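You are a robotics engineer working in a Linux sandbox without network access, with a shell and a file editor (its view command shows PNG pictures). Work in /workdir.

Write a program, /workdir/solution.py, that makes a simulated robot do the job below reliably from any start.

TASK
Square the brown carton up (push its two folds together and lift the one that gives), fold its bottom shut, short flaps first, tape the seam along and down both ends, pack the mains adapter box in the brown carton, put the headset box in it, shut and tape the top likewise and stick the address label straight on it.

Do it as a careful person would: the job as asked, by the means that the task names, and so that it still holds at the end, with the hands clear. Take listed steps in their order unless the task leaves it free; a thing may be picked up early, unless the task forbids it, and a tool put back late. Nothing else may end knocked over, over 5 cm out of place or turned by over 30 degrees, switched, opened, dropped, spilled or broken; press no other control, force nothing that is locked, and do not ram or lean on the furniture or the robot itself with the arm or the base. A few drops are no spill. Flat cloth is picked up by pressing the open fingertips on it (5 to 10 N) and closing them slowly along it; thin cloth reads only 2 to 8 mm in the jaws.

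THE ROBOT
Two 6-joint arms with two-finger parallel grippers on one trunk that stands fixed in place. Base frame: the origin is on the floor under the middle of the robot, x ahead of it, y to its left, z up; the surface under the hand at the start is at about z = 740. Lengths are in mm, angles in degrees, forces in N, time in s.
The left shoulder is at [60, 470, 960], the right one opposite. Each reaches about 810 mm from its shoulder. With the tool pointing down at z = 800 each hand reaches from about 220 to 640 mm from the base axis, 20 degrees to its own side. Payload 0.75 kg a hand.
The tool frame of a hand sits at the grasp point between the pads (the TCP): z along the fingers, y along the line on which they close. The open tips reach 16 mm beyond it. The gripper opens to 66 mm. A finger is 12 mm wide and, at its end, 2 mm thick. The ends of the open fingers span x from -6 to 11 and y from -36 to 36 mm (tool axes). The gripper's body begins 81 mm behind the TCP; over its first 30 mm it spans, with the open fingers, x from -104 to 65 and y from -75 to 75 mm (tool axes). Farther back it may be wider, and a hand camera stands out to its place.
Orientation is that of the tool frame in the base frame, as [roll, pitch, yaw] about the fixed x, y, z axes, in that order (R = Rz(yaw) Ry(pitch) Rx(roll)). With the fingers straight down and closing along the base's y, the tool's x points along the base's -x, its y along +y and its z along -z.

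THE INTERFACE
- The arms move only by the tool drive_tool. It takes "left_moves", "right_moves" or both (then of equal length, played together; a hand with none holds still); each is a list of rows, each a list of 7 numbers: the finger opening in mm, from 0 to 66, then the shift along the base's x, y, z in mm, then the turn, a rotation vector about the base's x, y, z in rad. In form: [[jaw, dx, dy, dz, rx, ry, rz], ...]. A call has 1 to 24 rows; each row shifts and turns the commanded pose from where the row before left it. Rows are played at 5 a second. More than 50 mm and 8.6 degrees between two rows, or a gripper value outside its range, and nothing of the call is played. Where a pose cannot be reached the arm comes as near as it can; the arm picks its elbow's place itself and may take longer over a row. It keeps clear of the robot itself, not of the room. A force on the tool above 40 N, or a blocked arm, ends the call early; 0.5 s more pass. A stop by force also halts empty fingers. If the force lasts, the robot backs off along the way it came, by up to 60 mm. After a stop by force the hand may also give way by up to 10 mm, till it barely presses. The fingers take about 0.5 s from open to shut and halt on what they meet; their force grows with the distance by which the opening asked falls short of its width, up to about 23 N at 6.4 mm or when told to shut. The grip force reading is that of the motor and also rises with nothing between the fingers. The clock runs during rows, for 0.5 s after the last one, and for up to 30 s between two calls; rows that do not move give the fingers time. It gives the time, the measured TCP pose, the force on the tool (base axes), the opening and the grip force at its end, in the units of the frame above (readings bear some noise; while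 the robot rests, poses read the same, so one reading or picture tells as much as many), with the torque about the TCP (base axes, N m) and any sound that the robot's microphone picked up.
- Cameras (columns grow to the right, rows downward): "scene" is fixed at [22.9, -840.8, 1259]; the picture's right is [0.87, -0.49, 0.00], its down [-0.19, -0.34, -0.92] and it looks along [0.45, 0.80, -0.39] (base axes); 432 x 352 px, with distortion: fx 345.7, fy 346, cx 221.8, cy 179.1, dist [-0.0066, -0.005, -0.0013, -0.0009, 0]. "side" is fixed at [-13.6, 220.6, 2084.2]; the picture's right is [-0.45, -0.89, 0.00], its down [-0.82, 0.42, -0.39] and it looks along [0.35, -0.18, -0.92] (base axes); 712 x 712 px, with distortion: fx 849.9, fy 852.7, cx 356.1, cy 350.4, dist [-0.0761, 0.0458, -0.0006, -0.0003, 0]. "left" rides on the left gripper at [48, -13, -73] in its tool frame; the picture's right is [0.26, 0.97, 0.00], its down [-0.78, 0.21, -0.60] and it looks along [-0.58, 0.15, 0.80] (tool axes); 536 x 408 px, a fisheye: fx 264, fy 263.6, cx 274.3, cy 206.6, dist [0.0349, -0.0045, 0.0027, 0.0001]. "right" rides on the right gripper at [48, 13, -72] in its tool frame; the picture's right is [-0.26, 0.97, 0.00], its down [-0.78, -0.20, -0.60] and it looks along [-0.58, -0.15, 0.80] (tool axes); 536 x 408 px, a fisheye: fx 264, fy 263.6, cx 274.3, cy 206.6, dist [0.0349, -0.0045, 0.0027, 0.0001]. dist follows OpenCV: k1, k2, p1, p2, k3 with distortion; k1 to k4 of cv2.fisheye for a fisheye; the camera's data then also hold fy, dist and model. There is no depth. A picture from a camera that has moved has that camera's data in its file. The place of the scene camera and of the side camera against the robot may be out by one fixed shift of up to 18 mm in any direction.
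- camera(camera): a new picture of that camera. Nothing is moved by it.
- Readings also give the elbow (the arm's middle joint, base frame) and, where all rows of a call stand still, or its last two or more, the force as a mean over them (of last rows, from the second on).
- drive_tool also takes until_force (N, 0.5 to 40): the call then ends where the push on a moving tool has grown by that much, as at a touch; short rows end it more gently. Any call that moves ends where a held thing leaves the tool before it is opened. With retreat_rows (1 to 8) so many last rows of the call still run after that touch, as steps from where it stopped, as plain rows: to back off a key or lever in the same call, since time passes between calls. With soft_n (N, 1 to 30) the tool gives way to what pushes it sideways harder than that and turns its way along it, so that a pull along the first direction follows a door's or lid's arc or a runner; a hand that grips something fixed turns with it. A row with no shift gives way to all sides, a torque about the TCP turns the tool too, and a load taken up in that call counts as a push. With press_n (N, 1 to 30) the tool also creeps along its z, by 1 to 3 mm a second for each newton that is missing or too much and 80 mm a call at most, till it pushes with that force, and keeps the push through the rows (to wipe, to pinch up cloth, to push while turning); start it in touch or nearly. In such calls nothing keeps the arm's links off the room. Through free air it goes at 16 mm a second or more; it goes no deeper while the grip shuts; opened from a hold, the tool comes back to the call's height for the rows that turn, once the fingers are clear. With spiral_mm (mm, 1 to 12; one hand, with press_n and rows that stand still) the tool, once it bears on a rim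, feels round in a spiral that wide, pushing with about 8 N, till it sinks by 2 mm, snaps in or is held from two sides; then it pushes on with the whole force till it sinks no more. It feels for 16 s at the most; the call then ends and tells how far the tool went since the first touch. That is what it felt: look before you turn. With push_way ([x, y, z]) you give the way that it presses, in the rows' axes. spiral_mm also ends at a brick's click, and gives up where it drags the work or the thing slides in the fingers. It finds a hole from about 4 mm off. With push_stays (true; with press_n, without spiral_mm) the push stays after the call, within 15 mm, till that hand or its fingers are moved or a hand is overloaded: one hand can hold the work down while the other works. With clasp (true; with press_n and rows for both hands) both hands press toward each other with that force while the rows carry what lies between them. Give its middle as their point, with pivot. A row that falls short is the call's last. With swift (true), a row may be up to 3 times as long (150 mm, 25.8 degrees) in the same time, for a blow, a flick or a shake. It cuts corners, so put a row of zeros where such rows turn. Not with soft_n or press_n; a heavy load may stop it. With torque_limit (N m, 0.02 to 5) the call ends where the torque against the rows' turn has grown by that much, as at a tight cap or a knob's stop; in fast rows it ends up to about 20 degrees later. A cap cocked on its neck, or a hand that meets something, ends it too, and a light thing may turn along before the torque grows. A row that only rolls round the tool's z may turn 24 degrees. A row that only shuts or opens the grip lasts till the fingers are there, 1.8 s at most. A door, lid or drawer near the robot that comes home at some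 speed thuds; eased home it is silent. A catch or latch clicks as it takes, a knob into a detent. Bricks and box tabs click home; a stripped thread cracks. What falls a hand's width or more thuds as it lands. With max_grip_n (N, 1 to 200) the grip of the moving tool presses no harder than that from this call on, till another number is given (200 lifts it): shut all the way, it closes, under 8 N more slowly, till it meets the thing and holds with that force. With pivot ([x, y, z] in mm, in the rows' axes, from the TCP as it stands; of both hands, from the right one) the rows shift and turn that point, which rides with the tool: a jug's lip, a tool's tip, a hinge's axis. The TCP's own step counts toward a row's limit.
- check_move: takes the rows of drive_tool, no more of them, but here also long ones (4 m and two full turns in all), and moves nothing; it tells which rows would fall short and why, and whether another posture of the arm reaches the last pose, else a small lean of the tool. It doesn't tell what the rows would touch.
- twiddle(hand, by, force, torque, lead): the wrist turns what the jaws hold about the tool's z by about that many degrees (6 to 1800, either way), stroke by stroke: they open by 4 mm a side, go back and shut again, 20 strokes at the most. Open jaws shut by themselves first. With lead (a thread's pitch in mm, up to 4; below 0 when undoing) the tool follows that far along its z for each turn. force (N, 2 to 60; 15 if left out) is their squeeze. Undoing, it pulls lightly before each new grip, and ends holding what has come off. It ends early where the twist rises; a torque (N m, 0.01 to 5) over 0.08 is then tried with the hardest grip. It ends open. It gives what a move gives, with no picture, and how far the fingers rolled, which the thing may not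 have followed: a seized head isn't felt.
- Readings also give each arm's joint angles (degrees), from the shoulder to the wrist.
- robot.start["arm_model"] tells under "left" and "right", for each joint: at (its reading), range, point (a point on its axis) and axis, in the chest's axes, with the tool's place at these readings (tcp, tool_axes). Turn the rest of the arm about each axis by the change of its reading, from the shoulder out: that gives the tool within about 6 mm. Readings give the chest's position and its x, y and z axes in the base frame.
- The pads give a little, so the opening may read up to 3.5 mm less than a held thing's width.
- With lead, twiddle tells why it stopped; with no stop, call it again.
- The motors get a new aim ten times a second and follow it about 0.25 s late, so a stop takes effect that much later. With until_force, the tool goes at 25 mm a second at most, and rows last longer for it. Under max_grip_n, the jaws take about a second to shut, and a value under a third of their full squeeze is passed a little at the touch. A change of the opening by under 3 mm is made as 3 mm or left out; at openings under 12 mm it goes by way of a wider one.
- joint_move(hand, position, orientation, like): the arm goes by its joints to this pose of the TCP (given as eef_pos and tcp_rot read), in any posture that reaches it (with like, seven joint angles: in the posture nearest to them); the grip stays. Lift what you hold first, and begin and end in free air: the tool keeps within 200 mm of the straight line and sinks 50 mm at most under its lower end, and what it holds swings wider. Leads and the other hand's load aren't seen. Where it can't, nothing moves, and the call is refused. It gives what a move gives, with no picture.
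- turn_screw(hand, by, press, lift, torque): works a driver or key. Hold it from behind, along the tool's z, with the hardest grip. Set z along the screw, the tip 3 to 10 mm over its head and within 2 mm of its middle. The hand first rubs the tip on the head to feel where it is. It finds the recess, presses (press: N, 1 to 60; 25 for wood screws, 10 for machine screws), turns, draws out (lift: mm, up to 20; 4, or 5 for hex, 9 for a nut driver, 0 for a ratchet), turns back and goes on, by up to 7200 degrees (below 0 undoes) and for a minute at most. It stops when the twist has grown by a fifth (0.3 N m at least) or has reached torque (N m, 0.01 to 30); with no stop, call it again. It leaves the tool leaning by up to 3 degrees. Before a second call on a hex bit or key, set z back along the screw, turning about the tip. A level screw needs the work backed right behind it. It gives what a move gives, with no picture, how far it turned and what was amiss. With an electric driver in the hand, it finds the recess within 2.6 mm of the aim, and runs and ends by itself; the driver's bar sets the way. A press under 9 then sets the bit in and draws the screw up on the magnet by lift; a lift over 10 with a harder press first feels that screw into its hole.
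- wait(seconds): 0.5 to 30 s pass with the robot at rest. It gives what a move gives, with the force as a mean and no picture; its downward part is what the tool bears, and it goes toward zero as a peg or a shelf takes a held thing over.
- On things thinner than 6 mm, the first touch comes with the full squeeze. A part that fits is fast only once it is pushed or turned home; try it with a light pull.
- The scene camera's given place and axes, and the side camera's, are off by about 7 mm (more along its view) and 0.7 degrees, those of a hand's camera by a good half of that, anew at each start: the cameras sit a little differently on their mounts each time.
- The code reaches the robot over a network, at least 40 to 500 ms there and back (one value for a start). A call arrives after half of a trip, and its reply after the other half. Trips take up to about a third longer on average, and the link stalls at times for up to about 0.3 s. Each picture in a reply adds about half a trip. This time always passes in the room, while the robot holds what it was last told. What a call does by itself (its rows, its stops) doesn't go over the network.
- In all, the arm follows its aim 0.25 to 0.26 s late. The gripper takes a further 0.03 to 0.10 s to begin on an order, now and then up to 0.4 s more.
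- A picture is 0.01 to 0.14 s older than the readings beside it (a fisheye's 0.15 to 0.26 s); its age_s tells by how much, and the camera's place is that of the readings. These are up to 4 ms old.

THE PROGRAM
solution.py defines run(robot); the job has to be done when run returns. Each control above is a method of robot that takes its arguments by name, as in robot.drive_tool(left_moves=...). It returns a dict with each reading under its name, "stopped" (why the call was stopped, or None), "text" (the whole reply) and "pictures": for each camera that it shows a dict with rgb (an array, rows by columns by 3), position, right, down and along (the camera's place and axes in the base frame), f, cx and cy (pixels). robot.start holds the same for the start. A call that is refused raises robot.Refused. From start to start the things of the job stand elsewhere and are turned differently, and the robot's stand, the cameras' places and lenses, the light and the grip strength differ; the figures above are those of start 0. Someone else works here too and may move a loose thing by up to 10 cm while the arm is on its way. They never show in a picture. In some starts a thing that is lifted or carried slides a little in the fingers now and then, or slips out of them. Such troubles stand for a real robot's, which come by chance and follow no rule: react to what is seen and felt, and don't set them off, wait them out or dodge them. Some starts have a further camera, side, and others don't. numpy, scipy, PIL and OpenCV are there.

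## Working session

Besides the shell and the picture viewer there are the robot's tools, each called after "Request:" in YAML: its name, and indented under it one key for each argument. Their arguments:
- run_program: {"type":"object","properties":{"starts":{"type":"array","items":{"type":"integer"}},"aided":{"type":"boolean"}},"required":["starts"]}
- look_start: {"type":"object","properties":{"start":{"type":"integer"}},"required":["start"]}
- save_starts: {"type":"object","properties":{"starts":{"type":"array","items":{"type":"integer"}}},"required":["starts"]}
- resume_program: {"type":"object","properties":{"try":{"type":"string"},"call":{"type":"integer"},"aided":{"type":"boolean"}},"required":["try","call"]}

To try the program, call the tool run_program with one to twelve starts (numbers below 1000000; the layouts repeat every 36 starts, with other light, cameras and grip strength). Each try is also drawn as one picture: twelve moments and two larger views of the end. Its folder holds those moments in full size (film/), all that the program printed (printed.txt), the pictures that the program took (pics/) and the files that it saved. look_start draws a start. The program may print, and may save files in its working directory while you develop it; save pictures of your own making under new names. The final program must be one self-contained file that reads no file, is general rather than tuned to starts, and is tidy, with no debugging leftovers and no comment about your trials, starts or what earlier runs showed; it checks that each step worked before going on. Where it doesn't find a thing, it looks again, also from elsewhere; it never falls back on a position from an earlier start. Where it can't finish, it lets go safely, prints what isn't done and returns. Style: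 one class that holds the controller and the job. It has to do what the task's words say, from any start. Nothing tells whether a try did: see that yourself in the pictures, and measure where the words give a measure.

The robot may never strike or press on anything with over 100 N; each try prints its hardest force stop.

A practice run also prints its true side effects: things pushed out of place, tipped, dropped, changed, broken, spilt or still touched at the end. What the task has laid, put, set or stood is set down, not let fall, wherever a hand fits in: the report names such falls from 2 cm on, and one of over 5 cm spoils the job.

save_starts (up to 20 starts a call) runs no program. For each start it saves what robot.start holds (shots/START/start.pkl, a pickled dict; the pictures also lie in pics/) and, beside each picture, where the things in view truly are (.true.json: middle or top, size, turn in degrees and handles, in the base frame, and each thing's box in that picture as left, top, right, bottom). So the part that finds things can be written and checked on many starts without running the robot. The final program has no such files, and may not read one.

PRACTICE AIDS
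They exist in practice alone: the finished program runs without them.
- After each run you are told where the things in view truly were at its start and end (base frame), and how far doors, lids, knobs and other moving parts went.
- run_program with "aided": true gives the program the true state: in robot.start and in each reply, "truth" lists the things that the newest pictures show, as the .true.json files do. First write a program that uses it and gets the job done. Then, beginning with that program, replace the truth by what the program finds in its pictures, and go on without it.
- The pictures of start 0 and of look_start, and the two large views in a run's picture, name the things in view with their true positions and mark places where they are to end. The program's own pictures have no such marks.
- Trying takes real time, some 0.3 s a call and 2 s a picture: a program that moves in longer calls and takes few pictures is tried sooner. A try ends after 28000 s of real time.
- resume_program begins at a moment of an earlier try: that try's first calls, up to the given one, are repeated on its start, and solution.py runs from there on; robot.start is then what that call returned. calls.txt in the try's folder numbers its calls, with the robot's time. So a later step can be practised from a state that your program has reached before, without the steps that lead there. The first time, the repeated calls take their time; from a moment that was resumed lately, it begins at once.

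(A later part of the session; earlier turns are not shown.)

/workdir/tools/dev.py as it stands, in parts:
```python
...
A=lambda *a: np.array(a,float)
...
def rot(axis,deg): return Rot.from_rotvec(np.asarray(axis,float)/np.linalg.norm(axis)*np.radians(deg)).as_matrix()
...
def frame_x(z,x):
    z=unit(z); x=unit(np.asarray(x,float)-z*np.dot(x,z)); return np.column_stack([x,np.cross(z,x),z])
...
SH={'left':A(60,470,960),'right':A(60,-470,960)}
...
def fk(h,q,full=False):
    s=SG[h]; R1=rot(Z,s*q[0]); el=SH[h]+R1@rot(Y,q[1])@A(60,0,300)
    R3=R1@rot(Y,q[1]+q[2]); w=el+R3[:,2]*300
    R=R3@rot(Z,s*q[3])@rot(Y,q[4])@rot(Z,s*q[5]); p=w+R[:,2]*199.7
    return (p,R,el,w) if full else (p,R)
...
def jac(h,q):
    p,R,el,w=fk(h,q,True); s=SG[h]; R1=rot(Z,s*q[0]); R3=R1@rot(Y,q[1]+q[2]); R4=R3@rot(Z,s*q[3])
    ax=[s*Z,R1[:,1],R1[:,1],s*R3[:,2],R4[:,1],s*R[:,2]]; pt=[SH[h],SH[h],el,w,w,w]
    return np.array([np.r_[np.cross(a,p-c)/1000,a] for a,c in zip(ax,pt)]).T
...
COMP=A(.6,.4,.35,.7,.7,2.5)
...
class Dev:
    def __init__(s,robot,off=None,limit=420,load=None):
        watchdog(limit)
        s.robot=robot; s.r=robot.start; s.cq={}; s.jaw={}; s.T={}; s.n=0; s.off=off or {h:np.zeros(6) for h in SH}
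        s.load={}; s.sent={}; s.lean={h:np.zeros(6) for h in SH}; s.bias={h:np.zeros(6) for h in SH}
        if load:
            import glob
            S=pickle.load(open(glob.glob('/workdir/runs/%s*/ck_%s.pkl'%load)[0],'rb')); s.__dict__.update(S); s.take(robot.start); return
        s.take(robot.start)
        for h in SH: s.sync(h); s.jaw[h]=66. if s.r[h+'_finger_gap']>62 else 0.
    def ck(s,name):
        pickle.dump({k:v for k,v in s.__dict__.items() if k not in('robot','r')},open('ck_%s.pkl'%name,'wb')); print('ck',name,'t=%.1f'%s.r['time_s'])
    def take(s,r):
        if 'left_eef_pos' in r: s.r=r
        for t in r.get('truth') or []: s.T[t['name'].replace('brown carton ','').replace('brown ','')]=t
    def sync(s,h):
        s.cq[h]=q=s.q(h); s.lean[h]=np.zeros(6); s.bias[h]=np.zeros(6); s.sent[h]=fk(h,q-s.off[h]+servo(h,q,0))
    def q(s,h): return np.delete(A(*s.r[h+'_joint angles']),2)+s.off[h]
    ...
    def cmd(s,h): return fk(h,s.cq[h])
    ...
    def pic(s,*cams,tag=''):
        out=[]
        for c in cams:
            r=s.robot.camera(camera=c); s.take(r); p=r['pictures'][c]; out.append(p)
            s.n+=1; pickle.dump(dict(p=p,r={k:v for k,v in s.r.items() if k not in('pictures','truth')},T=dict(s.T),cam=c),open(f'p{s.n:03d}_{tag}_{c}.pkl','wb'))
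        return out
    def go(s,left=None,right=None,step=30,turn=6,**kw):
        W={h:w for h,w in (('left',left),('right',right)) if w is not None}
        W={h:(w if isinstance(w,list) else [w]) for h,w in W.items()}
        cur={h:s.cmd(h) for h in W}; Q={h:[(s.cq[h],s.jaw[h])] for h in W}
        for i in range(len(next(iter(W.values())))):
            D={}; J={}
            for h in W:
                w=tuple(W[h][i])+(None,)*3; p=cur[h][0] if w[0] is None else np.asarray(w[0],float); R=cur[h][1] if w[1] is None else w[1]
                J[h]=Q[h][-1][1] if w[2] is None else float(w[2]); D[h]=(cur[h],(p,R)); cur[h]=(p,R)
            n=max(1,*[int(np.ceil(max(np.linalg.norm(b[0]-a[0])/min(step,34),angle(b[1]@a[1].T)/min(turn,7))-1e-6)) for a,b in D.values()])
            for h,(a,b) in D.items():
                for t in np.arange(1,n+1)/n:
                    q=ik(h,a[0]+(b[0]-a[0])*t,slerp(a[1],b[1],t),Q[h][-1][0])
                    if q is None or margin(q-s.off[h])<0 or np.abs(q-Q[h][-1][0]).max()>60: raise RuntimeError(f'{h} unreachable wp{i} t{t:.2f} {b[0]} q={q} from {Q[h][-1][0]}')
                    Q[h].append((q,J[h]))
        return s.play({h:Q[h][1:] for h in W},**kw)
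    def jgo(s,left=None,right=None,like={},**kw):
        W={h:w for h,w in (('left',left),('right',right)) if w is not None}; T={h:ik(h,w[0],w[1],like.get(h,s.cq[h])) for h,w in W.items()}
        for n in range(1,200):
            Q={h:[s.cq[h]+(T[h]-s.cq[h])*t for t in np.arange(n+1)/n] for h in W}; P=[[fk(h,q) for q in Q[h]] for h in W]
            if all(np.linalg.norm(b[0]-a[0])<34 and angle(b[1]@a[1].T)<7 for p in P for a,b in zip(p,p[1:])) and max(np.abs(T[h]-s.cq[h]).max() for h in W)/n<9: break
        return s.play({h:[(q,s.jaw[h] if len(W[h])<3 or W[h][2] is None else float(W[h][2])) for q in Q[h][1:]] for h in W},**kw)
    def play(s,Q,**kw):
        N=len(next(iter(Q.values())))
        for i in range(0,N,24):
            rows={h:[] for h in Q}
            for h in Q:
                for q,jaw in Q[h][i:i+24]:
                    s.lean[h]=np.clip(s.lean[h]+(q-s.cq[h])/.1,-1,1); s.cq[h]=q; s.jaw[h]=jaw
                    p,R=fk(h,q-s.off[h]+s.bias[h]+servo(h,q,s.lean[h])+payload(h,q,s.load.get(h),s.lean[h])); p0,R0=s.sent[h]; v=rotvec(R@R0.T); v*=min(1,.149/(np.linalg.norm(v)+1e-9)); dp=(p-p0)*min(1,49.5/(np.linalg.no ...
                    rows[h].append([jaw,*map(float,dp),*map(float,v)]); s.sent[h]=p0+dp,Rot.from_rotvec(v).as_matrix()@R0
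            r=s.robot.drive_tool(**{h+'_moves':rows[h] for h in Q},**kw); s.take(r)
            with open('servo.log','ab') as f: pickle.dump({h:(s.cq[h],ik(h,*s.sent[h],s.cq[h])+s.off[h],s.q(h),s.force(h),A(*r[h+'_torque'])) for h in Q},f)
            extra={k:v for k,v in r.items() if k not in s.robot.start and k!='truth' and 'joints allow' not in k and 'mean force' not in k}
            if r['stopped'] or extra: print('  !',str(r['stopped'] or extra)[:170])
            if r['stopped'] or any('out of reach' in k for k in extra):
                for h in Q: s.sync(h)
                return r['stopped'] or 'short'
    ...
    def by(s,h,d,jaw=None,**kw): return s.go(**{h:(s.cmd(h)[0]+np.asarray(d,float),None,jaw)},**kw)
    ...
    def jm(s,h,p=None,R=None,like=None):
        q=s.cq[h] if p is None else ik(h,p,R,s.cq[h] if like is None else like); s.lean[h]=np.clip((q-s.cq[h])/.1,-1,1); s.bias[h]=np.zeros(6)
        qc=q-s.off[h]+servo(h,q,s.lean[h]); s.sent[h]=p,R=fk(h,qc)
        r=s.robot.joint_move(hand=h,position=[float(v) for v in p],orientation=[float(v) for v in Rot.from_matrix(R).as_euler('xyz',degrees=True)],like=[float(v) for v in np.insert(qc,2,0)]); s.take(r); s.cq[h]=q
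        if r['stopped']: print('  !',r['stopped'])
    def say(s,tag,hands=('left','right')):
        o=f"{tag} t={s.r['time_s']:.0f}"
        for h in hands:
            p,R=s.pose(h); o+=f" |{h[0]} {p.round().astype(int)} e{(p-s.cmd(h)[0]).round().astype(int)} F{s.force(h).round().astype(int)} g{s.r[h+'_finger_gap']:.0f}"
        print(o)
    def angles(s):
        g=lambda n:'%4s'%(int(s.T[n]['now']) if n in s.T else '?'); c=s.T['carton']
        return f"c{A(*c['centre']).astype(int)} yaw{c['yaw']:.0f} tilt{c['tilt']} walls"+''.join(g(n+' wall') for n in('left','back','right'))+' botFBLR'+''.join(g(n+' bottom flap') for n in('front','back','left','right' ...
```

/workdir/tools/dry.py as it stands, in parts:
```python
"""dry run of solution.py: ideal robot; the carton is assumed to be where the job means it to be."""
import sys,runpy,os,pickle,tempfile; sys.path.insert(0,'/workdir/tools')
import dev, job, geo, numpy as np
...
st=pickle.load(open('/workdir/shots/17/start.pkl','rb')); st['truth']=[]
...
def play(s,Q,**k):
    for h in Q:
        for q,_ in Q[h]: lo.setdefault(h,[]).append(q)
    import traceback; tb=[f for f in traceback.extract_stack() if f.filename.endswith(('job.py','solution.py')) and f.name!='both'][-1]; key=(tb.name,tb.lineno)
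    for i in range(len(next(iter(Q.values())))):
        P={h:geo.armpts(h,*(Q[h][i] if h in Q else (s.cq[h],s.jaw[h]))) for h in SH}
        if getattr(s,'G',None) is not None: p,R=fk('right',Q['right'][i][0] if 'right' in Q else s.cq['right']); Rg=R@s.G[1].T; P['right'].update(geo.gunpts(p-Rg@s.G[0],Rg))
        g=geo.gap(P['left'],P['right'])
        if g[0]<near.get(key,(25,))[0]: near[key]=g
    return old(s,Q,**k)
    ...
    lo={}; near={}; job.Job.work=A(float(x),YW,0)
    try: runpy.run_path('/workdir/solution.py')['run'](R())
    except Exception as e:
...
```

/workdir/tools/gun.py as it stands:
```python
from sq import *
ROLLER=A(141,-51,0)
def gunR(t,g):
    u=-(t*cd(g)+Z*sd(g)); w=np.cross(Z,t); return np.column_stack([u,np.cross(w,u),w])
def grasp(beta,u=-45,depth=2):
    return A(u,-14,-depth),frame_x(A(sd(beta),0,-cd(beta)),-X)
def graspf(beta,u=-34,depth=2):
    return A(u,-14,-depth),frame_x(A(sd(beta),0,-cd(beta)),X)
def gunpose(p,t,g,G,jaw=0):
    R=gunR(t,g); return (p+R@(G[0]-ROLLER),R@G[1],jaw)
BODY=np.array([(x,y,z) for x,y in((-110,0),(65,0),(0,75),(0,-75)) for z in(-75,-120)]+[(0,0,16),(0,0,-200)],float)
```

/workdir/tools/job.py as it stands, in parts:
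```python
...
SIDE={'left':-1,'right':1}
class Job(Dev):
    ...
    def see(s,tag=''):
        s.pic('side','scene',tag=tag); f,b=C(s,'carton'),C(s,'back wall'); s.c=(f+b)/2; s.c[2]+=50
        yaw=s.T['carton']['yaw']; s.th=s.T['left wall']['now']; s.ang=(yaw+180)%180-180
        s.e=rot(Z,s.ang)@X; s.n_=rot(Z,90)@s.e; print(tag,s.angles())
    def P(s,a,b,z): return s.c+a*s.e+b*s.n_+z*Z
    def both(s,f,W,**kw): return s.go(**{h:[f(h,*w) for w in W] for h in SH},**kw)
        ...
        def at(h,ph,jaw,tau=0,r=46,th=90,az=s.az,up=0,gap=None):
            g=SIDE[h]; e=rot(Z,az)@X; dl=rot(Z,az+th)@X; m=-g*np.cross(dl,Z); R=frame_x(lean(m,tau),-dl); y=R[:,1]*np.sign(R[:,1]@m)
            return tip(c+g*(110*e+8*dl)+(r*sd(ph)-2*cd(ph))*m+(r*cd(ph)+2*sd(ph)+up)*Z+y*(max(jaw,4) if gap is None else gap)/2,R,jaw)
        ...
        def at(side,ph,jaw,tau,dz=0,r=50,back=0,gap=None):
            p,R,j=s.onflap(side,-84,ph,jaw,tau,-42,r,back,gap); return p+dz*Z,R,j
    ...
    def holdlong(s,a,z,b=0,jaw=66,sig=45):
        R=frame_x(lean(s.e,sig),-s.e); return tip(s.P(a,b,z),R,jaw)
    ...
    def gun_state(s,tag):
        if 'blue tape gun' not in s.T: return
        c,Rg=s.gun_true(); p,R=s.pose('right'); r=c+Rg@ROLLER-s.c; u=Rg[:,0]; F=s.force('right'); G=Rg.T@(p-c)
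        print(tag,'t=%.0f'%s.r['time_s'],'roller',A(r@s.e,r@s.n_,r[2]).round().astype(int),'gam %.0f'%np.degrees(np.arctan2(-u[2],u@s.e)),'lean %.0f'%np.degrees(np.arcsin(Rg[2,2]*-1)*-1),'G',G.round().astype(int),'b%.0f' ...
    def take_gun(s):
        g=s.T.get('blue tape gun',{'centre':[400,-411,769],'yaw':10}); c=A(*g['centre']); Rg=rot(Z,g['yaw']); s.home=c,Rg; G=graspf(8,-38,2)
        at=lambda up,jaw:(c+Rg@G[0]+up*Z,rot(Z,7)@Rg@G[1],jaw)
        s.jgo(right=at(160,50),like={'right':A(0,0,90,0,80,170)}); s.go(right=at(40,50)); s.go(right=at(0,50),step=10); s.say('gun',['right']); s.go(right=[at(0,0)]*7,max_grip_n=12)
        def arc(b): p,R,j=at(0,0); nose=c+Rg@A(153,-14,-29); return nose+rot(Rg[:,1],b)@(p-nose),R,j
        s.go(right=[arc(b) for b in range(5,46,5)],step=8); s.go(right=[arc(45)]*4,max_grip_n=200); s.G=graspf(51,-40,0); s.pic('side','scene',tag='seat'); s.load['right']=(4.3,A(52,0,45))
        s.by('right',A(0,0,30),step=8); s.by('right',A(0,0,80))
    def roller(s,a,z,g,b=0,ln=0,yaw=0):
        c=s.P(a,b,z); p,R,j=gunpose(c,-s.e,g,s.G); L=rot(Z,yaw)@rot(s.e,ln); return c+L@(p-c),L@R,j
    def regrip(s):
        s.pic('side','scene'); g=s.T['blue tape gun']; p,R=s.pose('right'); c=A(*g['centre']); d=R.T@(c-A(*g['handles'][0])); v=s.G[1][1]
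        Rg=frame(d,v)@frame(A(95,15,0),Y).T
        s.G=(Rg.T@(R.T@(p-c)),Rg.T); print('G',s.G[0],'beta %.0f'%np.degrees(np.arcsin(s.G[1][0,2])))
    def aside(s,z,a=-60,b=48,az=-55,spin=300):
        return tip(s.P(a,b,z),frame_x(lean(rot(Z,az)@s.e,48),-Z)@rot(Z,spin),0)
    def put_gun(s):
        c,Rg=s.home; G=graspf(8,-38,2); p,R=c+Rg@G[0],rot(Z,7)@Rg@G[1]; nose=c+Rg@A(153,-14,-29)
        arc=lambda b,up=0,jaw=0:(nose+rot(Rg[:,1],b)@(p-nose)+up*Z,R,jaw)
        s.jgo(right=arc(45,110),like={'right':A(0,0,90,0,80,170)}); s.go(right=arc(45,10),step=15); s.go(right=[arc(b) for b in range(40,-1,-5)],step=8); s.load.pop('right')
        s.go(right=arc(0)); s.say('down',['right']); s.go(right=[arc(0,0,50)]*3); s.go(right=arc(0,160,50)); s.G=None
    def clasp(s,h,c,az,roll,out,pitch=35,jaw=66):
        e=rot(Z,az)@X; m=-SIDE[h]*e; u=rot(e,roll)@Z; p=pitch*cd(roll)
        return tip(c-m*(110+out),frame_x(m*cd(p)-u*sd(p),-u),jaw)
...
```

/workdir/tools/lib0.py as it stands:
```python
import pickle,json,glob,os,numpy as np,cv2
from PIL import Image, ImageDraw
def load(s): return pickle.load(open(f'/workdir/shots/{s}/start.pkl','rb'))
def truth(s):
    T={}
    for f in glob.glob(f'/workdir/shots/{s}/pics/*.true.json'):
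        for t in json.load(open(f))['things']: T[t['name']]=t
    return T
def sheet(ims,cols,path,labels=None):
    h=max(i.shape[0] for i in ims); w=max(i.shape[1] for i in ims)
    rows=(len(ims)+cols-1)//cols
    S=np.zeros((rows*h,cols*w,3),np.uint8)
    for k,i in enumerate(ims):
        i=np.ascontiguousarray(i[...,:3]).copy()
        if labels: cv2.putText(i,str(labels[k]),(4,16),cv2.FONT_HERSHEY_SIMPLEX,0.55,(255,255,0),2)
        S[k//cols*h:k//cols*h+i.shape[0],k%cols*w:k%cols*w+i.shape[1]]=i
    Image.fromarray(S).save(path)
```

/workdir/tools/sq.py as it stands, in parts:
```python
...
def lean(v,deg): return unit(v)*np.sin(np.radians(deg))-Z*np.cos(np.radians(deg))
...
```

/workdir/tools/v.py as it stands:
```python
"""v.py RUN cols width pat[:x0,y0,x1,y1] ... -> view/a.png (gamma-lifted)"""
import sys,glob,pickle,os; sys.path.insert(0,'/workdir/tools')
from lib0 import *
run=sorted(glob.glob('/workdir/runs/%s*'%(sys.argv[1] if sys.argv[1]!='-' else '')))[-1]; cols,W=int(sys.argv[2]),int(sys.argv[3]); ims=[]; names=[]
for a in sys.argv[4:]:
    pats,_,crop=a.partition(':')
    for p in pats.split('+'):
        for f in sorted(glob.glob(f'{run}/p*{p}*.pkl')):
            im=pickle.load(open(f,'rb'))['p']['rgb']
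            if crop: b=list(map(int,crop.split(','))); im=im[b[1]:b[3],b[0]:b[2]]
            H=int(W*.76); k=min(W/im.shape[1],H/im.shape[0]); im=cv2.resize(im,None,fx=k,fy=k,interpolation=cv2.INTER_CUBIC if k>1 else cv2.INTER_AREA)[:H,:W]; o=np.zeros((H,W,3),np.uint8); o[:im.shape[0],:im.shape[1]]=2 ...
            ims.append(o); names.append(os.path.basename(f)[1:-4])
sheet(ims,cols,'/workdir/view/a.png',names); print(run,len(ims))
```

View /workdir/view/a.png

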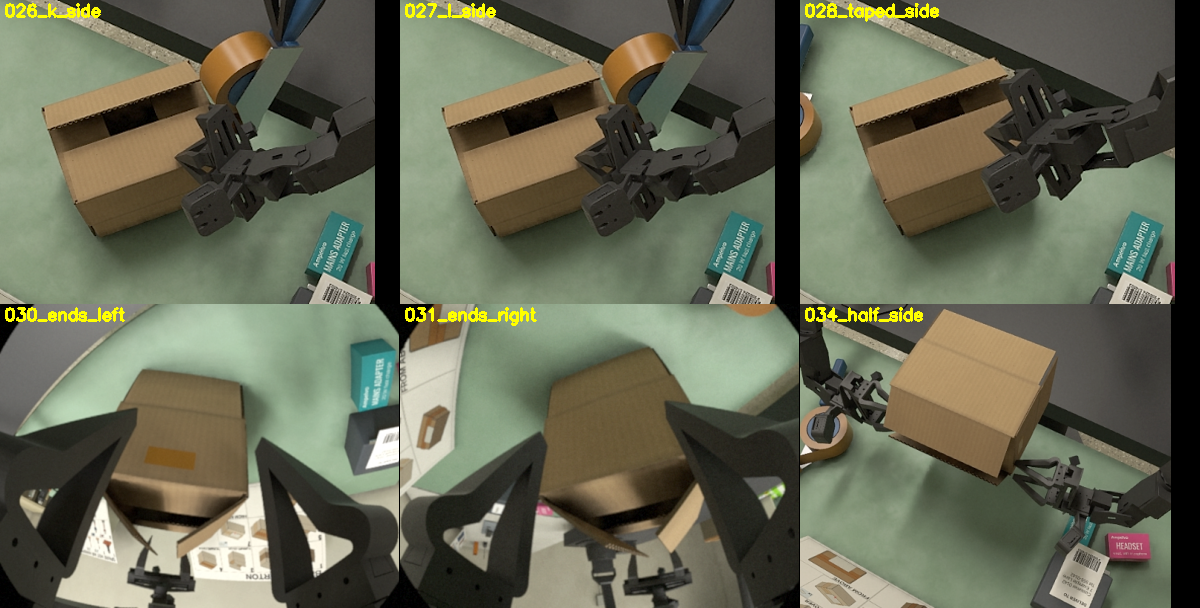

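```bash
cd /workdir
python3 - <<'E'
s=open('/workdir/tools/dev.py').read()
s=s.replace("        if 'left_eef_pos' in r: s.r=r\n","        if 'left_eef_pos' in r: s.r=r\n        if r.get('heard'): print('   heard',r['heard'].replace('rip, ','r,'))\n")
s=s.replace("and k!='truth' and","and k not in('truth','heard') and")
s=s.replace("s.load={}; s.sent={};","s.push={h:np.zeros(6) for h in SH}; s.load={}; s.sent={};")
s=s.replace("Q={h:[(s.cq[h],s.jaw[h])] for h in W}\n","Q={h:[(s.cq[h],s.jaw[h],s.push[h])] for h in W}\n")
s=s.replace("D={}; J={}\n","D={}; J={}; F={}\n").replace("w=tuple(W[h][i])+(None,)*3;","w=tuple(W[h][i])+(None,)*4; F[h]=Q[h][-1][2],(Q[h][-1][2] if w[3] is None else w[3]);")
s=s.replace("            for h,(a,b) in D.items():\n","            n=max(n,*[int(np.ceil(np.linalg.norm((b-a)[:3])/2.5)) for a,b in F.values()])\n            for h,(a,b) in D.items():\n")
s=s.replace("Q[h].append((q,J[h]))","Q[h].append((q,J[h],F[h][0]+(F[h][1]-F[h][0])*t))")
s=s.replace("""                for q,jaw in Q[h][i:i+24]:
                    s.lean[h]=np.clip(s.lean[h]+(q-s.cq[h])/.1,-1,1); s.cq[h]=q; s.jaw[h]=jaw
                    p,R=fk(h,q-s.off[h]""","""                for q,jaw,*f in Q[h][i:i+24]:
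                    f=f[0] if f else np.zeros(6); df=COMP*(jac(h,q).T@(f-s.push[h])); s.push[h]=f
                    s.lean[h]=np.clip(s.lean[h]+(q-s.cq[h]+.3*df)/.1,-1,1); s.cq[h]=q; s.jaw[h]=jaw
                    p,R=fk(h,q+COMP*(jac(h,q).T@f)-s.off[h]""")
s=s.replace("s.cq[h]=q=s.q(h); s.lean","s.push[h]=np.zeros(6); s.cq[h]=q=s.q(h); s.lean")
open('/workdir/tools/dev.py','w').write(s)
s=open('/workdir/tools/dry.py').read()
s=s.replace("for q,_ in Q[h]","for q,*_ in Q[h]").replace("(Q[h][i] if h in Q","(Q[h][i][:2] if h in Q")
open('/workdir/tools/dry.py','w').write(s)
E
cat >> tools/job.py <<'E'
    def roll(s,a,z,g,fe=0,fz=0,ln=2):
        p,R,j=s.roller(a,z,g,s.db,ln); F=fe*s.e+fz*Z; M=np.cross(s.P(a,s.db,z)-p,F)/1000
        return p,rot(s.n_,4*M@s.n_)@R,j,np.r_[F,M]
    def pressing(s,w,f,pt=TIP):
        return (*w[:3],np.r_[f,np.cross(w[1]@pt,f)/1000])
    def where(s,tag):
        s.regrip(); s.gun_state(tag)
    def tape(s):
        r=s.roll; s.db=0
        s.jgo(right=r(200,20,85),like={'right':A(50,0,120,0,40,0)}); s.regrip(); s.go(right=r(150,-58,112)); s.ck('up'); s.go(right=r(122,-58,112),step=8); s.go(right=r(122,-58,112,-9)); s.gun_state2('a')
        s.go(right=r(122,-2,112,-9),step=6); s.gun_state2('b'); s.go(right=[r(119,12,110,-4),r(112,20,105),r(103,18,100),r(103,15,98,0,-10)],step=6); s.gun_state2('c')
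        s.go(right=r(50,15,85,0,-10),step=8); s.gun_state2('e'); print(s.angles()); s.ck('top'); at=lambda z,f=0:s.pressing(s.aside(z,-50,60,-48,290),-f*Z)
        s.go(left=[s.pressing(s.holdlong(-50,3),0*Z),s.holdlong(-60,20),s.holdlong(-70,60,30)]); s.jgo(left=at(50)); s.go(left=[at(3),at(3,22)],step=10); s.say('aside')
        s.go(right=r(-30,15,68,0,-10),step=8); s.gun_state2('f'); s.go(right=r(-104,15,40,0,-10),step=8); s.gun_state2('g')
        s.go(right=[r(-108,15,33,0,-3),r(-124,13,30),r(-126,-6,30),r(-122,-8,30,9)],step=6); s.gun_state2('h')
        s.go(right=r(-122,-52,30,9),step=6); s.gun_state2('i'); s.ck('down')
    def gun_state2(s,tag): s.pic('side',tag=tag); s.gun_state(tag)
E
cat > solution.py <<'E'
import sys; sys.path.insert(0,'/workdir/tools')
from job import *
def run(robot):
    d=Job(robot,load=('062','shut')); d.jm('right',d.cmd('right')[0]+20*Z,d.cmd('right')[1]); r=d.roll; st=d.gun_state2
    d.go(left=d.pressing(d.holdlong(-50,-8),-22*Z)); d.say('hold'); d.take_gun(); d.see('moved'); d.tape()
    d.go(right=[r(-126,-54,30),r(-132,-82,32)],step=6); st('j')
    d.go(right=r(-132,-82,55),turn=3); st('k'); d.go(right=r(-130,-82,55,8)); st('l'); d.go(right=r(-135,-82,65,8)); st('m'); d.go(right=r(-170,-75,62),step=8); st('n')
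    for z,g in((-20,66),(40,78),(90,85)): d.go(right=r(-165,z,g)); print(z)
    d.go(right=r(-100,110,85)); d.put_gun(); d.go(left=(d.cmd('left')[0]+120*Z,None,None,np.zeros(6))); d.see('taped'); d.ck('taped')
    look=lambda h:(d.P(SIDE[h]*190,0,20),frame_x(lean(-SIDE[h]*d.e,20),SIDE[h]*d.e),66)
    d.jgo(left=look('left'),right=look('right'),like={h:A(30,10,100,0,50,0) for h in SH}); d.pic('left','right',tag='ends'); d.ck('ends')
E
AZ=-43 YW=-100 python3 tools/dry.py 383
```

```text
383 left [ 45.  15.  72. -41.  26. -11.] [71. 31. 96. 54. 55. 56.]
383 right [   6.   -8.   50.  -71.   20. -116.] [ 96.  47. 136.  50.  96. 170.]
  near {('put_gun', 91): (20, 'rail', 'nose')}
```

Request:
resume_program:
  try: "062_start17"
  call: 74
  aided: true

```text
start 17: the program ran to its end; ended at 297 s after 70 calls; force stops 0; side effects: none; picture: runs/065_start17/film.png
truly, at the start (base frame, mm): brown carton middle [366.0, 0.0, 742.0], turned -90.0 degrees; mains adapter box middle [370.0, 208.0, 758.0], turned -178.0 degrees; brown carton inside top [321.0, 0.0, 818.0], turned -90.0 degrees; headset box middle [370.0, 327.0, 756.0], turned 116.0 degrees; address label middle [481.0, 255.0, 815.0], turned -90.0 degrees; brown carton front bottom flap middle [277.0, 0.0, 742.0], turned to 0.0 degrees (shut 90.0, open 0.0); brown carton left bottom flap middle [281.0, 35.0, 748.0], turned to 0.0 degrees (shut 90.0, open 0.0); brown carton left wall middle [366.0, 35.0, 748.0], turned to 2.0 degrees (shut 90.0, open 0.0); brown carton back bottom flap middle [277.0, -150.0, 751.0], turned to 0.0 degrees (shut 90.0, open 0.0); brown carton back wall middle [366.0, -150.0, 751.0], turned to 178.0 degrees (shut 90.0, open 0.0); brown carton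 left top flap middle [451.0, 35.0, 748.0], turned to 0.0 degrees (shut 90.0, open 0.0); brown carton front top flap middle [455.0, 0.0, 742.0], turned to 0.0 degrees (shut 90.0, open 0.0); brown carton back top flap middle [455.0, -150.0, 751.0], turned to 0.0 degrees (shut 90.0, open 0.0); label feeder middle [507.0, 255.0, 777.0], turned -90.0 degrees; blue tape gun middle [400.0, -411.0, 769.0], turned 10.0 degrees
truly, at the end (base frame, mm): brown carton middle [331.0, -156.0, 866.0], turned -43.0 degrees; mains adapter box middle [367.0, 221.0, 758.0], turned -178.0 degrees; brown carton inside top [384.0, -100.0, 911.0], turned -43.0 degrees; headset box middle [370.0, 327.0, 756.0], turned 116.0 degrees; address label middle [481.0, 255.0, 815.0], turned -90.0 degrees; brown carton right wall middle [464.0, -175.0, 866.0], turned to 91.3 degrees (shut 90.0, open 0.0); brown carton left wall middle [301.0, -22.0, 866.0], turned to 91.3 degrees (shut 90.0, open 0.0); brown carton right bottom flap middle [436.0, -150.0, 913.0], turned to 90.0 degrees (shut 90.0, open 0.0); brown carton left bottom flap middle [330.0, -48.0, 913.0], turned to 90.0 degrees (shut 90.0, open 0.0); brown carton right top flap middle [464.0, -176.0, 782.0], turned to 0.0 degrees (shut 90.0, open 0.0); brown carton left top flap middle [301.0, -22.0, 782.0], turned to 0.0 degrees (shut 90.0, open 0.0); brown carton back bottom flap middle [408.0, -70.0, 917.0], turned to 90.3 degrees (shut 90.0, open 0.0); brown carton front bottom flap middle [358.0, -128.0, 917.0], turned to 90.2 degrees (shut 90.0, open 0.0); brown carton back wall middle [434.0, -42.0, 866.0], turned to 88.7 degrees (shut 90.0, open 0.0); brown carton back top flap middle [433.0, -43.0, 778.0], turned to 1.8 degrees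 (shut 90.0, open 0.0); brown carton front top flap middle [332.0, -156.0, 778.0], turned to 1.0 degrees (shut 90.0, open 0.0)
truly, parts that move: brown carton front bottom flap turns from 90 (shut) to 0 (open) degrees: 0 at the start, 0 to 90.3 on the way, 90.2 at the end; brown carton left bottom flap turns from 90 (shut) to 0 (open) degrees: 0 at the start, 0 to 90 on the way, 90 at the end; brown carton left wall turns from 90 (shut) to 0 (open) degrees: 2 at the start, 2 to 91.4 on the way, 91.3 at the end; brown carton back bottom flap turns from 90 (shut) to 0 (open) degrees: 0 at the start, 0 to 90.3 on the way, 90.3 at the end; brown carton back wall turns from 90 (shut) to 0 (open) degrees: 178 at the start, 88.6 to 178 on the way, 88.7 at the end; brown carton left top flap turns from 90 (shut) to 0 (open) degrees: 0 at the start, 0 to 0 on the way, 0 at the end; brown carton front top flap turns from 90 (shut) to 0 (open) degrees: 0 at the start, 0 to 2.9 on the way, 1 at the end; brown carton back top flap turns from 90 (shut) to 0 (open) degrees: 0 at the start, -0.4 to 2 on the way, 1.8 at the end
hold t=151 |l [343 -64 935] e[ 2 -4 12] F[ 4 -7 36] g66 |r [ 427 -173  996] e[ 2 -1  1] F[ 1  0 -4] g0
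gun t=166 |r [ 365 -433  766] e[ 0 -1 -1] F[ 0 -1  2] g50
moved c[ 332 -157  866] yaw-43 tilt90 walls  91  88  91 botFBLR  90  90  90  90 top   0   1   0   0
G [-41.9 -10.7   3.8] beta 51
ck up t=195.1
a t=198 roller [128  -6 -61] gam 111 lean -0 G [-44 -13   3] b49 F [ 2 -7 -6] M-1.82 g23.4
   heard r,rip
b t=202 roller [128  -8  -5] gam 111 lean -0 G [-44 -13   3] b49 F [ 8  1 -9] M-1.35 g23.4
   heard rip
c t=207 roller [107  -7  13] gam 98 lean -0 G [-44 -12   1] b49 F [ 5  6 12] M0.67 g21.8
   heard r,rip
e t=211 roller [ 59 -12  14] gam 84 lean 1 G [-43 -12   0] b49 F [ 3  5 10] M0.02 g21.8
c[ 330 -159  866] yaw-43 tilt90 walls  91  88  91 botFBLR  90  90  90  90 top   2   0   0   0
ck top t=210.9
aside t=221 |l [394 -10 931] e[2 1 0] F[-1  1 38] g0 |r [ 433 -162 1116] e[ 2 -4  0] F[ 4  0 11] g22
   heard r,rip
f t=225 roller [-21 -13  14] gam 68 lean 1 G [-42 -12  -1] b48 F [ 4 -5  7] M-0.56 g21.8
   heard r,rip
g t=231 roller [-97 -18  16] gam 37 lean 1 G [-40 -11  -4] b47 F [ 8 -7  2] M-0.70 g23.0
h t=236 roller [-125  -25   -5] gam 31 lean 1 G [-39 -13  -3] b46 F [-9  0  0] M1.37 g23.0
i t=239 roller [-124  -25  -48] gam 31 lean 1 G [-38 -14  -3] b46 F [-9  1 -1] M0.97 g23.0
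ck down t=239.1
   heard snap
j t=242 roller [-149  -22  -88] gam 38 lean 0 G [-40 -14  -4] b47 F [-1  1 -1] M0.11 g23.0
k t=245 roller [-154  -20  -80] gam 61 lean 1 G [-41 -15  -4] b46 F [-10   9  -3] M0.07 g23.0
l t=247 roller [-133  -18  -68] gam 54 lean 1 G [-40 -14  -3] b47 F [-3 -5 -1] M1.15 g23.0
m t=249 roller [-143  -20  -63] gam 64 lean 0 G [-41 -15  -3] b47 F [-18   5   4] M0.63 g23.0
n t=252 roller [-188  -21  -74] gam 68 lean 2 G [-42 -15  -3] b47 F [ 7 -8 -6] M0.10 g22.6
-20
40
90
down t=277 |r [ 367 -433  768] e[ 2 -2  1] F[0 1 2] g22
taped c[ 331 -156  866] yaw-43 tilt90 walls  91  88  91 botFBLR  90  90  90  90 top   2   1   0   0
ck taped t=283.5
ck ends t=295.5
```

```bash
cd /workdir; python3 tools/v.py 065 3 400 c_side+g_side+i_side+taped_side:180,200,500,480 ends_left+ends_right:100,20,436,300
```

```text
/workdir/runs/065_start17 6
```

View /workdir/view/a.png

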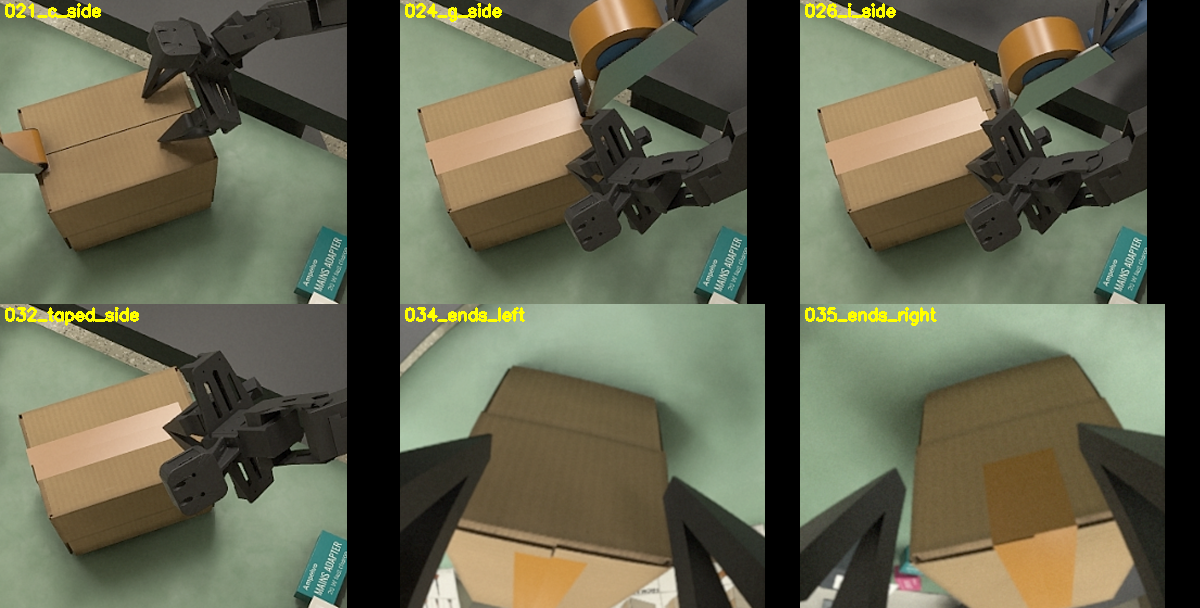

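```bash
cd /workdir
python3 - <<'E'
s=open('/workdir/tools/job.py').read()
s=s.replace("r=s.roll; s.db=0","r=s.roll; s.db=6").replace("fe=0,fz=0,ln=2","fe=0,fz=0,ln=0").replace("s.go(right=r(-30,15,68,0,-10),step=8); s.gun_state2('f');","s.go(right=r(-30,15,68,0,-10),step=8); s.gun_state2('f'); s.db=12;")
i=s.index("    def clasp(s"); j=s.index("    def roll(s")
s=s[:i]+'''    def clasp(s,h,c,az,roll,out,pitch=35,f=0,jaw=66):
        e=rot(Z,az)@X; m=-SIDE[h]*e; u=rot(e,roll)@Z; p=pitch*cd(roll)
        return s.pressing(tip(c-m*(110+out),frame_x(m*cd(p)-u*sd(p),-u),jaw),f*m)
    def flip(s,to,az,f=8):
        c=s.c-65*Z; a0=s.ang; mid=A(max(to[0],360),(c[1]+to[1])/2,925); up=lambda z:A(to[0],to[1],z); low=A(mid[0],mid[1],c[2])
        def st(t): s.pic('side','scene',tag=t); s.say(t); print(s.angles())
        s.jgo(like={'left':A(30,10,100,0,50,0),'right':A(30,10,100,0,50,0)},**{h:s.clasp(h,c+90*Z,a0,0,45,50) for h in SH})
        s.both(s.clasp,[(c,a0,0,20,50)]); s.both(s.clasp,[(c,a0,0,2,50),(c,a0,0,2,50,5)],step=8); s.say('clasp')
        s.both(s.clasp,[(low,-88,0,2,50,5),(low,-88,0,1,35,5),(low,-88,0,1,35,f)],turn=4); st('turned')
        s.both(s.clasp,[(mid,-88,0,1,35,f)],step=15); st('lift')
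        s.both(s.clasp,[(mid,-88,-r,1,35,f) for r in range(15,91,15)]); st('half')
        s.both(s.clasp,[(mid,-88,-r,1,35,f) for r in range(105,181,15)]); st('over')
        s.both(s.clasp,[(up(830),az,-180,1,35,f)]); s.both(s.clasp,[(up(801),az,-180,1,35,f)],step=8); s.say('down')
        s.both(s.clasp,[(up(803),az,-180,1),(up(805),az,-180,20),(up(930),az,-180,50)]); st('flipped'); s.ck('flipped')
'''+s[j:]
open('/workdir/tools/job.py','w').write(s)
s=open('solution.py').read()
s=s.replace("d.pressing(d.holdlong(-50,-8),-22*Z)","d.pressing(d.holdlong(-50,-4),-16*Z)")
s+="    d.flip(A(350,-20,0),-88)\n"
open('solution.py','w').write(s)
s=open('/workdir/tools/job.py').read().replace("at(3,22)","at(3,18)"); open('/workdir/tools/job.py','w').write(s)
E
AZ=-43 YW=-100 python3 tools/dry.py 383
```

```text
383 left [  28.    7.   72.  -52.   10. -127.] [ 73.  33. 128. 143.  74.  73.]
383 right [   6.   -8.   42.  -70.   20. -135.] [ 95.  49. 138. 117. 107. 170.]
  near {('tape', 120): (15, 'rail', 'roll'), ('tape', 121): (15, 'rail', 'roll'), ('tape', 122): (21, 'fisheye', 'nose'), ('run', 6): (23, 'fisheye', 'roll'), ('run', 7): (23, 'fisheye', 'roll'), ('run', 8): (15, 'rail', 'roll'), ('run', 9): (13, 'rail', 'nose'), ('put_gun', 91): (8, 'rail', 'nose')}
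```

```bash
cd /workdir; sed -i 's/,45,50) for h in SH/,45,54) for h in SH/; s/(c,a0,0,20,50)/(c,a0,0,20,54)/; s/(c,a0,0,2,50),(c,a0,0,2,50,5)/(c,a0,0,2,54),(c,a0,0,2,54,4)/; s/(low,-88,0,2,50,5)/(low,-88,0,2,54,4)/; s/s.aside(z,-50,60,-48,290)/s.aside(z,-40,62,-50,290)/' tools/job.py
python3 - <<'E'
s=open('/workdir/solution.py').read()
s=s.replace("d.go(right=r(-100,110,85)); d.put_gun(); d.go(left=(d.cmd('left')[0]+120*Z,None,None,np.zeros(6))); d.see","d.go(left=[(None,None,None,np.zeros(6)),(d.cmd('left')[0]+A(60,120,80),)]); d.go(right=r(-100,110,85)); d.put_gun(); d.see")
open('/workdir/solution.py','w').write(s)
E
AZ=-43 YW=-100 python3 tools/dry.py 383
```

```text
383 left [  28.    7.   77.  -41.   16. -127.] [ 73.  33. 128. 143.  74.  70.]
383 right [   6.   -8.   42.  -70.   20. -135.] [ 95.  49. 138. 117. 105. 170.]
  near {('tape', 120): (19, 'rail', 'roll'), ('tape', 121): (20, 'rail', 'roll'), ('run', 8): (18, 'rail', 'roll')}
```

Request:
resume_program:
  try: "062_start17"
  call: 74
  aided: true

```text
start 17: the program crashed; ended at 191 s after 19 calls; force stops 0; side effects: mo carton back bottom is still touched; mo carton front bottom is still touched; picture: runs/066_start17/film.png
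truly, at the start (base frame, mm): brown carton middle [366.0, 0.0, 742.0], turned -90.0 degrees; mains adapter box middle [370.0, 208.0, 758.0], turned -178.0 degrees; brown carton inside top [321.0, 0.0, 818.0], turned -90.0 degrees; headset box middle [370.0, 327.0, 756.0], turned 116.0 degrees; address label middle [481.0, 255.0, 815.0], turned -90.0 degrees; brown carton front bottom flap middle [277.0, 0.0, 742.0], turned to 0.0 degrees (shut 90.0, open 0.0); brown carton left bottom flap middle [281.0, 35.0, 748.0], turned to 0.0 degrees (shut 90.0, open 0.0); brown carton left wall middle [366.0, 35.0, 748.0], turned to 2.0 degrees (shut 90.0, open 0.0); brown carton back bottom flap middle [277.0, -150.0, 751.0], turned to 0.0 degrees (shut 90.0, open 0.0); brown carton back wall middle [366.0, -150.0, 751.0], turned to 178.0 degrees (shut 90.0, open 0.0); brown carton left top flap middle [451.0, 35.0, 748.0], turned to 0.0 degrees (shut 90.0, open 0.0); brown carton front top flap middle [455.0, 0.0, 742.0], turned to 0.0 degrees (shut 90.0, open 0.0); brown carton back top flap middle [455.0, -150.0, 751.0], turned to 0.0 degrees (shut 90.0, open 0.0); label feeder middle [507.0, 255.0, 777.0], turned -90.0 degrees; blue tape gun middle [400.0, -411.0, 769.0], turned 10.0 degrees
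truly, at the end (base frame, mm): brown carton middle [332.0, -157.0, 866.0], turned -43.0 degrees; mains adapter box middle [367.0, 221.0, 758.0], turned -178.0 degrees; brown carton inside top [385.0, -101.0, 911.0], turned -43.0 degrees; headset box middle [370.0, 327.0, 756.0], turned 116.0 degrees; address label middle [481.0, 255.0, 815.0], turned -90.0 degrees; brown carton left bottom flap middle [330.0, -49.0, 914.0], turned to 89.2 degrees (shut 90.0, open 0.0); brown carton back bottom flap middle [409.0, -70.0, 924.0], turned to 79.1 degrees (shut 90.0, open 0.0); brown carton front bottom flap middle [358.0, -130.0, 925.0], turned to 77.6 degrees (shut 90.0, open 0.0); brown carton left wall middle [302.0, -23.0, 866.0], turned to 91.3 degrees (shut 90.0, open 0.0); brown carton back wall middle [435.0, -42.0, 866.0], turned to 88.7 degrees (shut 90.0, open 0.0); brown carton right bottom flap middle [437.0, -151.0, 914.0], turned to 89.2 degrees (shut 90.0, open 0.0); brown carton left top flap middle [302.0, -23.0, 782.0], turned to 0.0 degrees (shut 90.0, open 0.0); brown carton right wall middle [465.0, -176.0, 866.0], turned to 91.3 degrees (shut 90.0, open 0.0); brown carton front top flap middle [332.0, -157.0, 778.0], turned to 0.8 degrees (shut 90.0, open 0.0); brown carton back top flap middle [434.0, -43.0, 778.0], turned to 1.9 degrees (shut 90.0, open 0.0); brown carton right top flap middle [465.0, -176.0, 782.0], turned to 0.0 degrees (shut 90.0, open 0.0)
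truly, parts that move: brown carton front bottom flap turns from 90 (shut) to 0 (open) degrees: 0 at the start, 0 to 90.3 on the way, 77.6 at the end; brown carton left bottom flap turns from 90 (shut) to 0 (open) degrees: 0 at the start, 0 to 90 on the way, 89.2 at the end; brown carton left wall turns from 90 (shut) to 0 (open) degrees: 2 at the start, 2 to 91.4 on the way, 91.3 at the end; brown carton back bottom flap turns from 90 (shut) to 0 (open) degrees: 0 at the start, 0 to 90.3 on the way, 79.1 at the end; brown carton back wall turns from 90 (shut) to 0 (open) degrees: 178 at the start, 88.6 to 178 on the way, 88.7 at the end; brown carton left top flap turns from 90 (shut) to 0 (open) degrees: 0 at the start, 0 to 0 on the way, 0 at the end; brown carton front top flap turns from 90 (shut) to 0 (open) degrees: 0 at the start, 0 to 0.8 on the way, 0.8 at the end; brown carton back top flap turns from 90 (shut) to 0 (open) degrees: 0 at the start, 0 to 2 on the way, 1.9 at the end
hold t=150 |l [342 -60 935] e[0 0 8] F[ 0  2 25] g66 |r [ 427 -173  995] e[ 2 -1  0] F[ 2  0 -4] g0
gun t=165 |r [ 366 -432  767] e[1 0 0] F[1 0 3] g50
  ! stopped in row 14 (right hand): the held thing left the tool; the commanded pose is now the measured one
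moved c[ 332 -157  866] yaw-43 tilt90 walls  91  88  91 botFBLR  79  80  89  89 top   0   1   0   0
G [ 211.5  -21.1 -370.8] beta 42
Traceback (most recent call last):
  File "solution.py", line 5, in run
    d.go(left=d.pressing(d.holdlong(-50,-4),-16*Z)); d.say('hold'); d.take_gun(); d.see('moved'); d.tape()
                                                                                                  ~~~~~~^^
  File "/workdir/tools/job.py", line 116, in tape
    s.jgo(right=r(200,20,85),like={'right':A(50,0,120,0,40,0)}); s.regrip(); s.go(right=r(150,-58,112)); s.ck('up'); s.go(right=r(122,-58,112),step=8); s.go(right=r(122,-58,112,-9)); s.gun_state2('a')
                                                                             ~~~~^^^^^^^^^^^^^^^^^^^^^^
  File "/workdir/tools/dev.py", line 124, in go
    if q is None or margin(q-s.off[h])<0 or np.abs(q-Q[h][-1][0]).max()>60: raise RuntimeError(f'{h} unreachable wp{i} t{t:.2f} {b[0]} q={q} from {Q[h][-1][0]}')
                                                                            ^^^^^^^^^^^^^^^^^^^^^^^^^^^^^^^^^^^^^^^^^^^^^^^^^^^^^^^^^^^^^^^^^^^^^^^^^^^^^^^^^^^^^
RuntimeError: right unreachable wp0 t0.24 [751.2  72.9 781.4] q=None from [ 24.1  38.8  34.6  12.   85.3 -25.8]
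```

```bash
cd /workdir; tail -12 runs/066_start17/calls.txt; python3 - <<'E'
import sys,pickle,glob; sys.path.insert(0,'tools')
from dev import *
for r in ('063','065','066'):
  for f in sorted(glob.glob('runs/%s_start17/p*seat_scene.pkl'%r)):
    d=pickle.load(open(f,'rb')); print(r,d['T'].get('blue tape gun'),d['r']['right_eef_pos'],d['r']['right_finger_gap'],d['r']['right_grip_force'])
E
python3 tools/v.py 066 2 500 seat_side:0,200,300,480 seat_scene:280,100,432,260
```

```text
82 173.8 s drive_tool
83 175.9 s drive_tool
84 176.3 s camera
85 176.9 s camera
86 178.7 s drive_tool
87 180.2 s drive_tool
88 180.5 s camera
89 181.1 s camera
90 187.0 s drive_tool
91 189.2 s drive_tool
92 189.6 s camera
93 190.2 s camera
063 {'name': 'blue tape gun', 'centre': [467.0, -384.0, 868.0], 'size': [307.0, 125.0, 58.0], 'yaw': 17.0, 'tilt': 45, 'foot_top_z': [739.0, 996.0], 'handles': [[409.0, -420.0, 933.0]]} [442.1, -409.9, 892.1] 21.8 32.9
065 {'name': 'blue tape gun', 'centre': [467.0, -384.0, 868.0], 'size': [307.0, 125.0, 58.0], 'yaw': 17.0, 'tilt': 44, 'foot_top_z': [739.0, 996.0], 'handles': [[408.0, -420.0, 933.0]]} [441.9, -409.3, 892.1] 21.8 32.5
066 {'name': 'blue tape gun', 'centre': [401.0, -415.0, 769.0], 'size': [307.0, 125.0, 58.0], 'yaw': 14.0, 'tilt': 0, 'foot_top_z': [740.0, 798.0], 'handles': [[315.0, -454.0, 769.0]]} [442.9, -408.4, 895.1] 0.0 25.9
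/workdir/runs/066_start17 2
```

View /workdir/view/a.png

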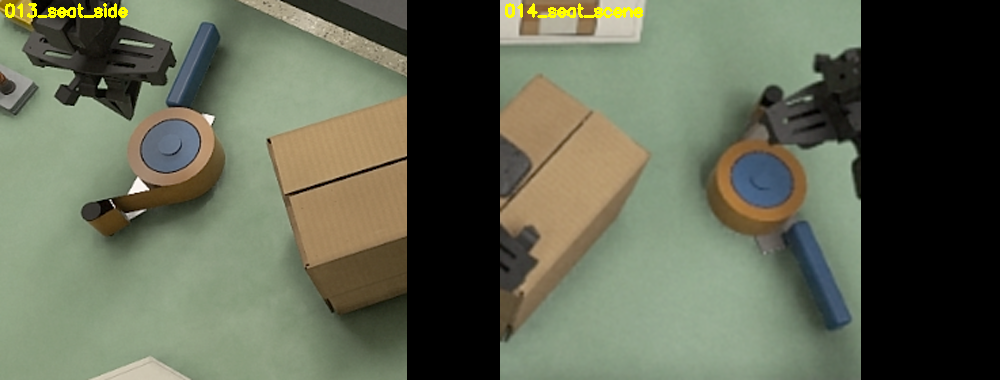

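```bash
cd /workdir
python3 - <<'E'
s=open('/workdir/tools/job.py').read()
s=s.replace("max_grip_n=12","max_grip_n=18").replace("G=graspf(8,-38,2)","G=graspf(8,-38,5)")
s=s.replace("def arc(b): p,R,j=at(0,0); nose=c+Rg@A(153,-14,-29); return nose+rot(Rg[:,1],b)@(p-nose),R,j","def arc(b): p,R,j=at(0,0); nose=c+Rg@A(153,-14,-29); return nose+rot(Rg[:,1],b*.8)@(p-nose),rot(Rg[:,1],-b*.2*b/45)@R,j")
s=s.replace("s.by('right',A(0,0,30),step=8); s.by('right',A(0,0,80))","s.by('right',A(0,0,30),step=8); s.by('right',A(0,0,100))")
open('/workdir/tools/job.py','w').write(s)
E
AZ=-43 YW=-100 python3 tools/dry.py 383
```

```text
383 left [  28.    7.   77.  -41.   16. -127.] [ 73.  33. 128. 143.  74.  70.]
383 right [   6.  -10.   42.  -70.   19. -135.] [ 95.  49. 138. 117. 105. 170.]
  near {('tape', 120): (19, 'rail', 'roll'), ('tape', 121): (20, 'rail', 'roll'), ('run', 8): (18, 'rail', 'roll')}
```

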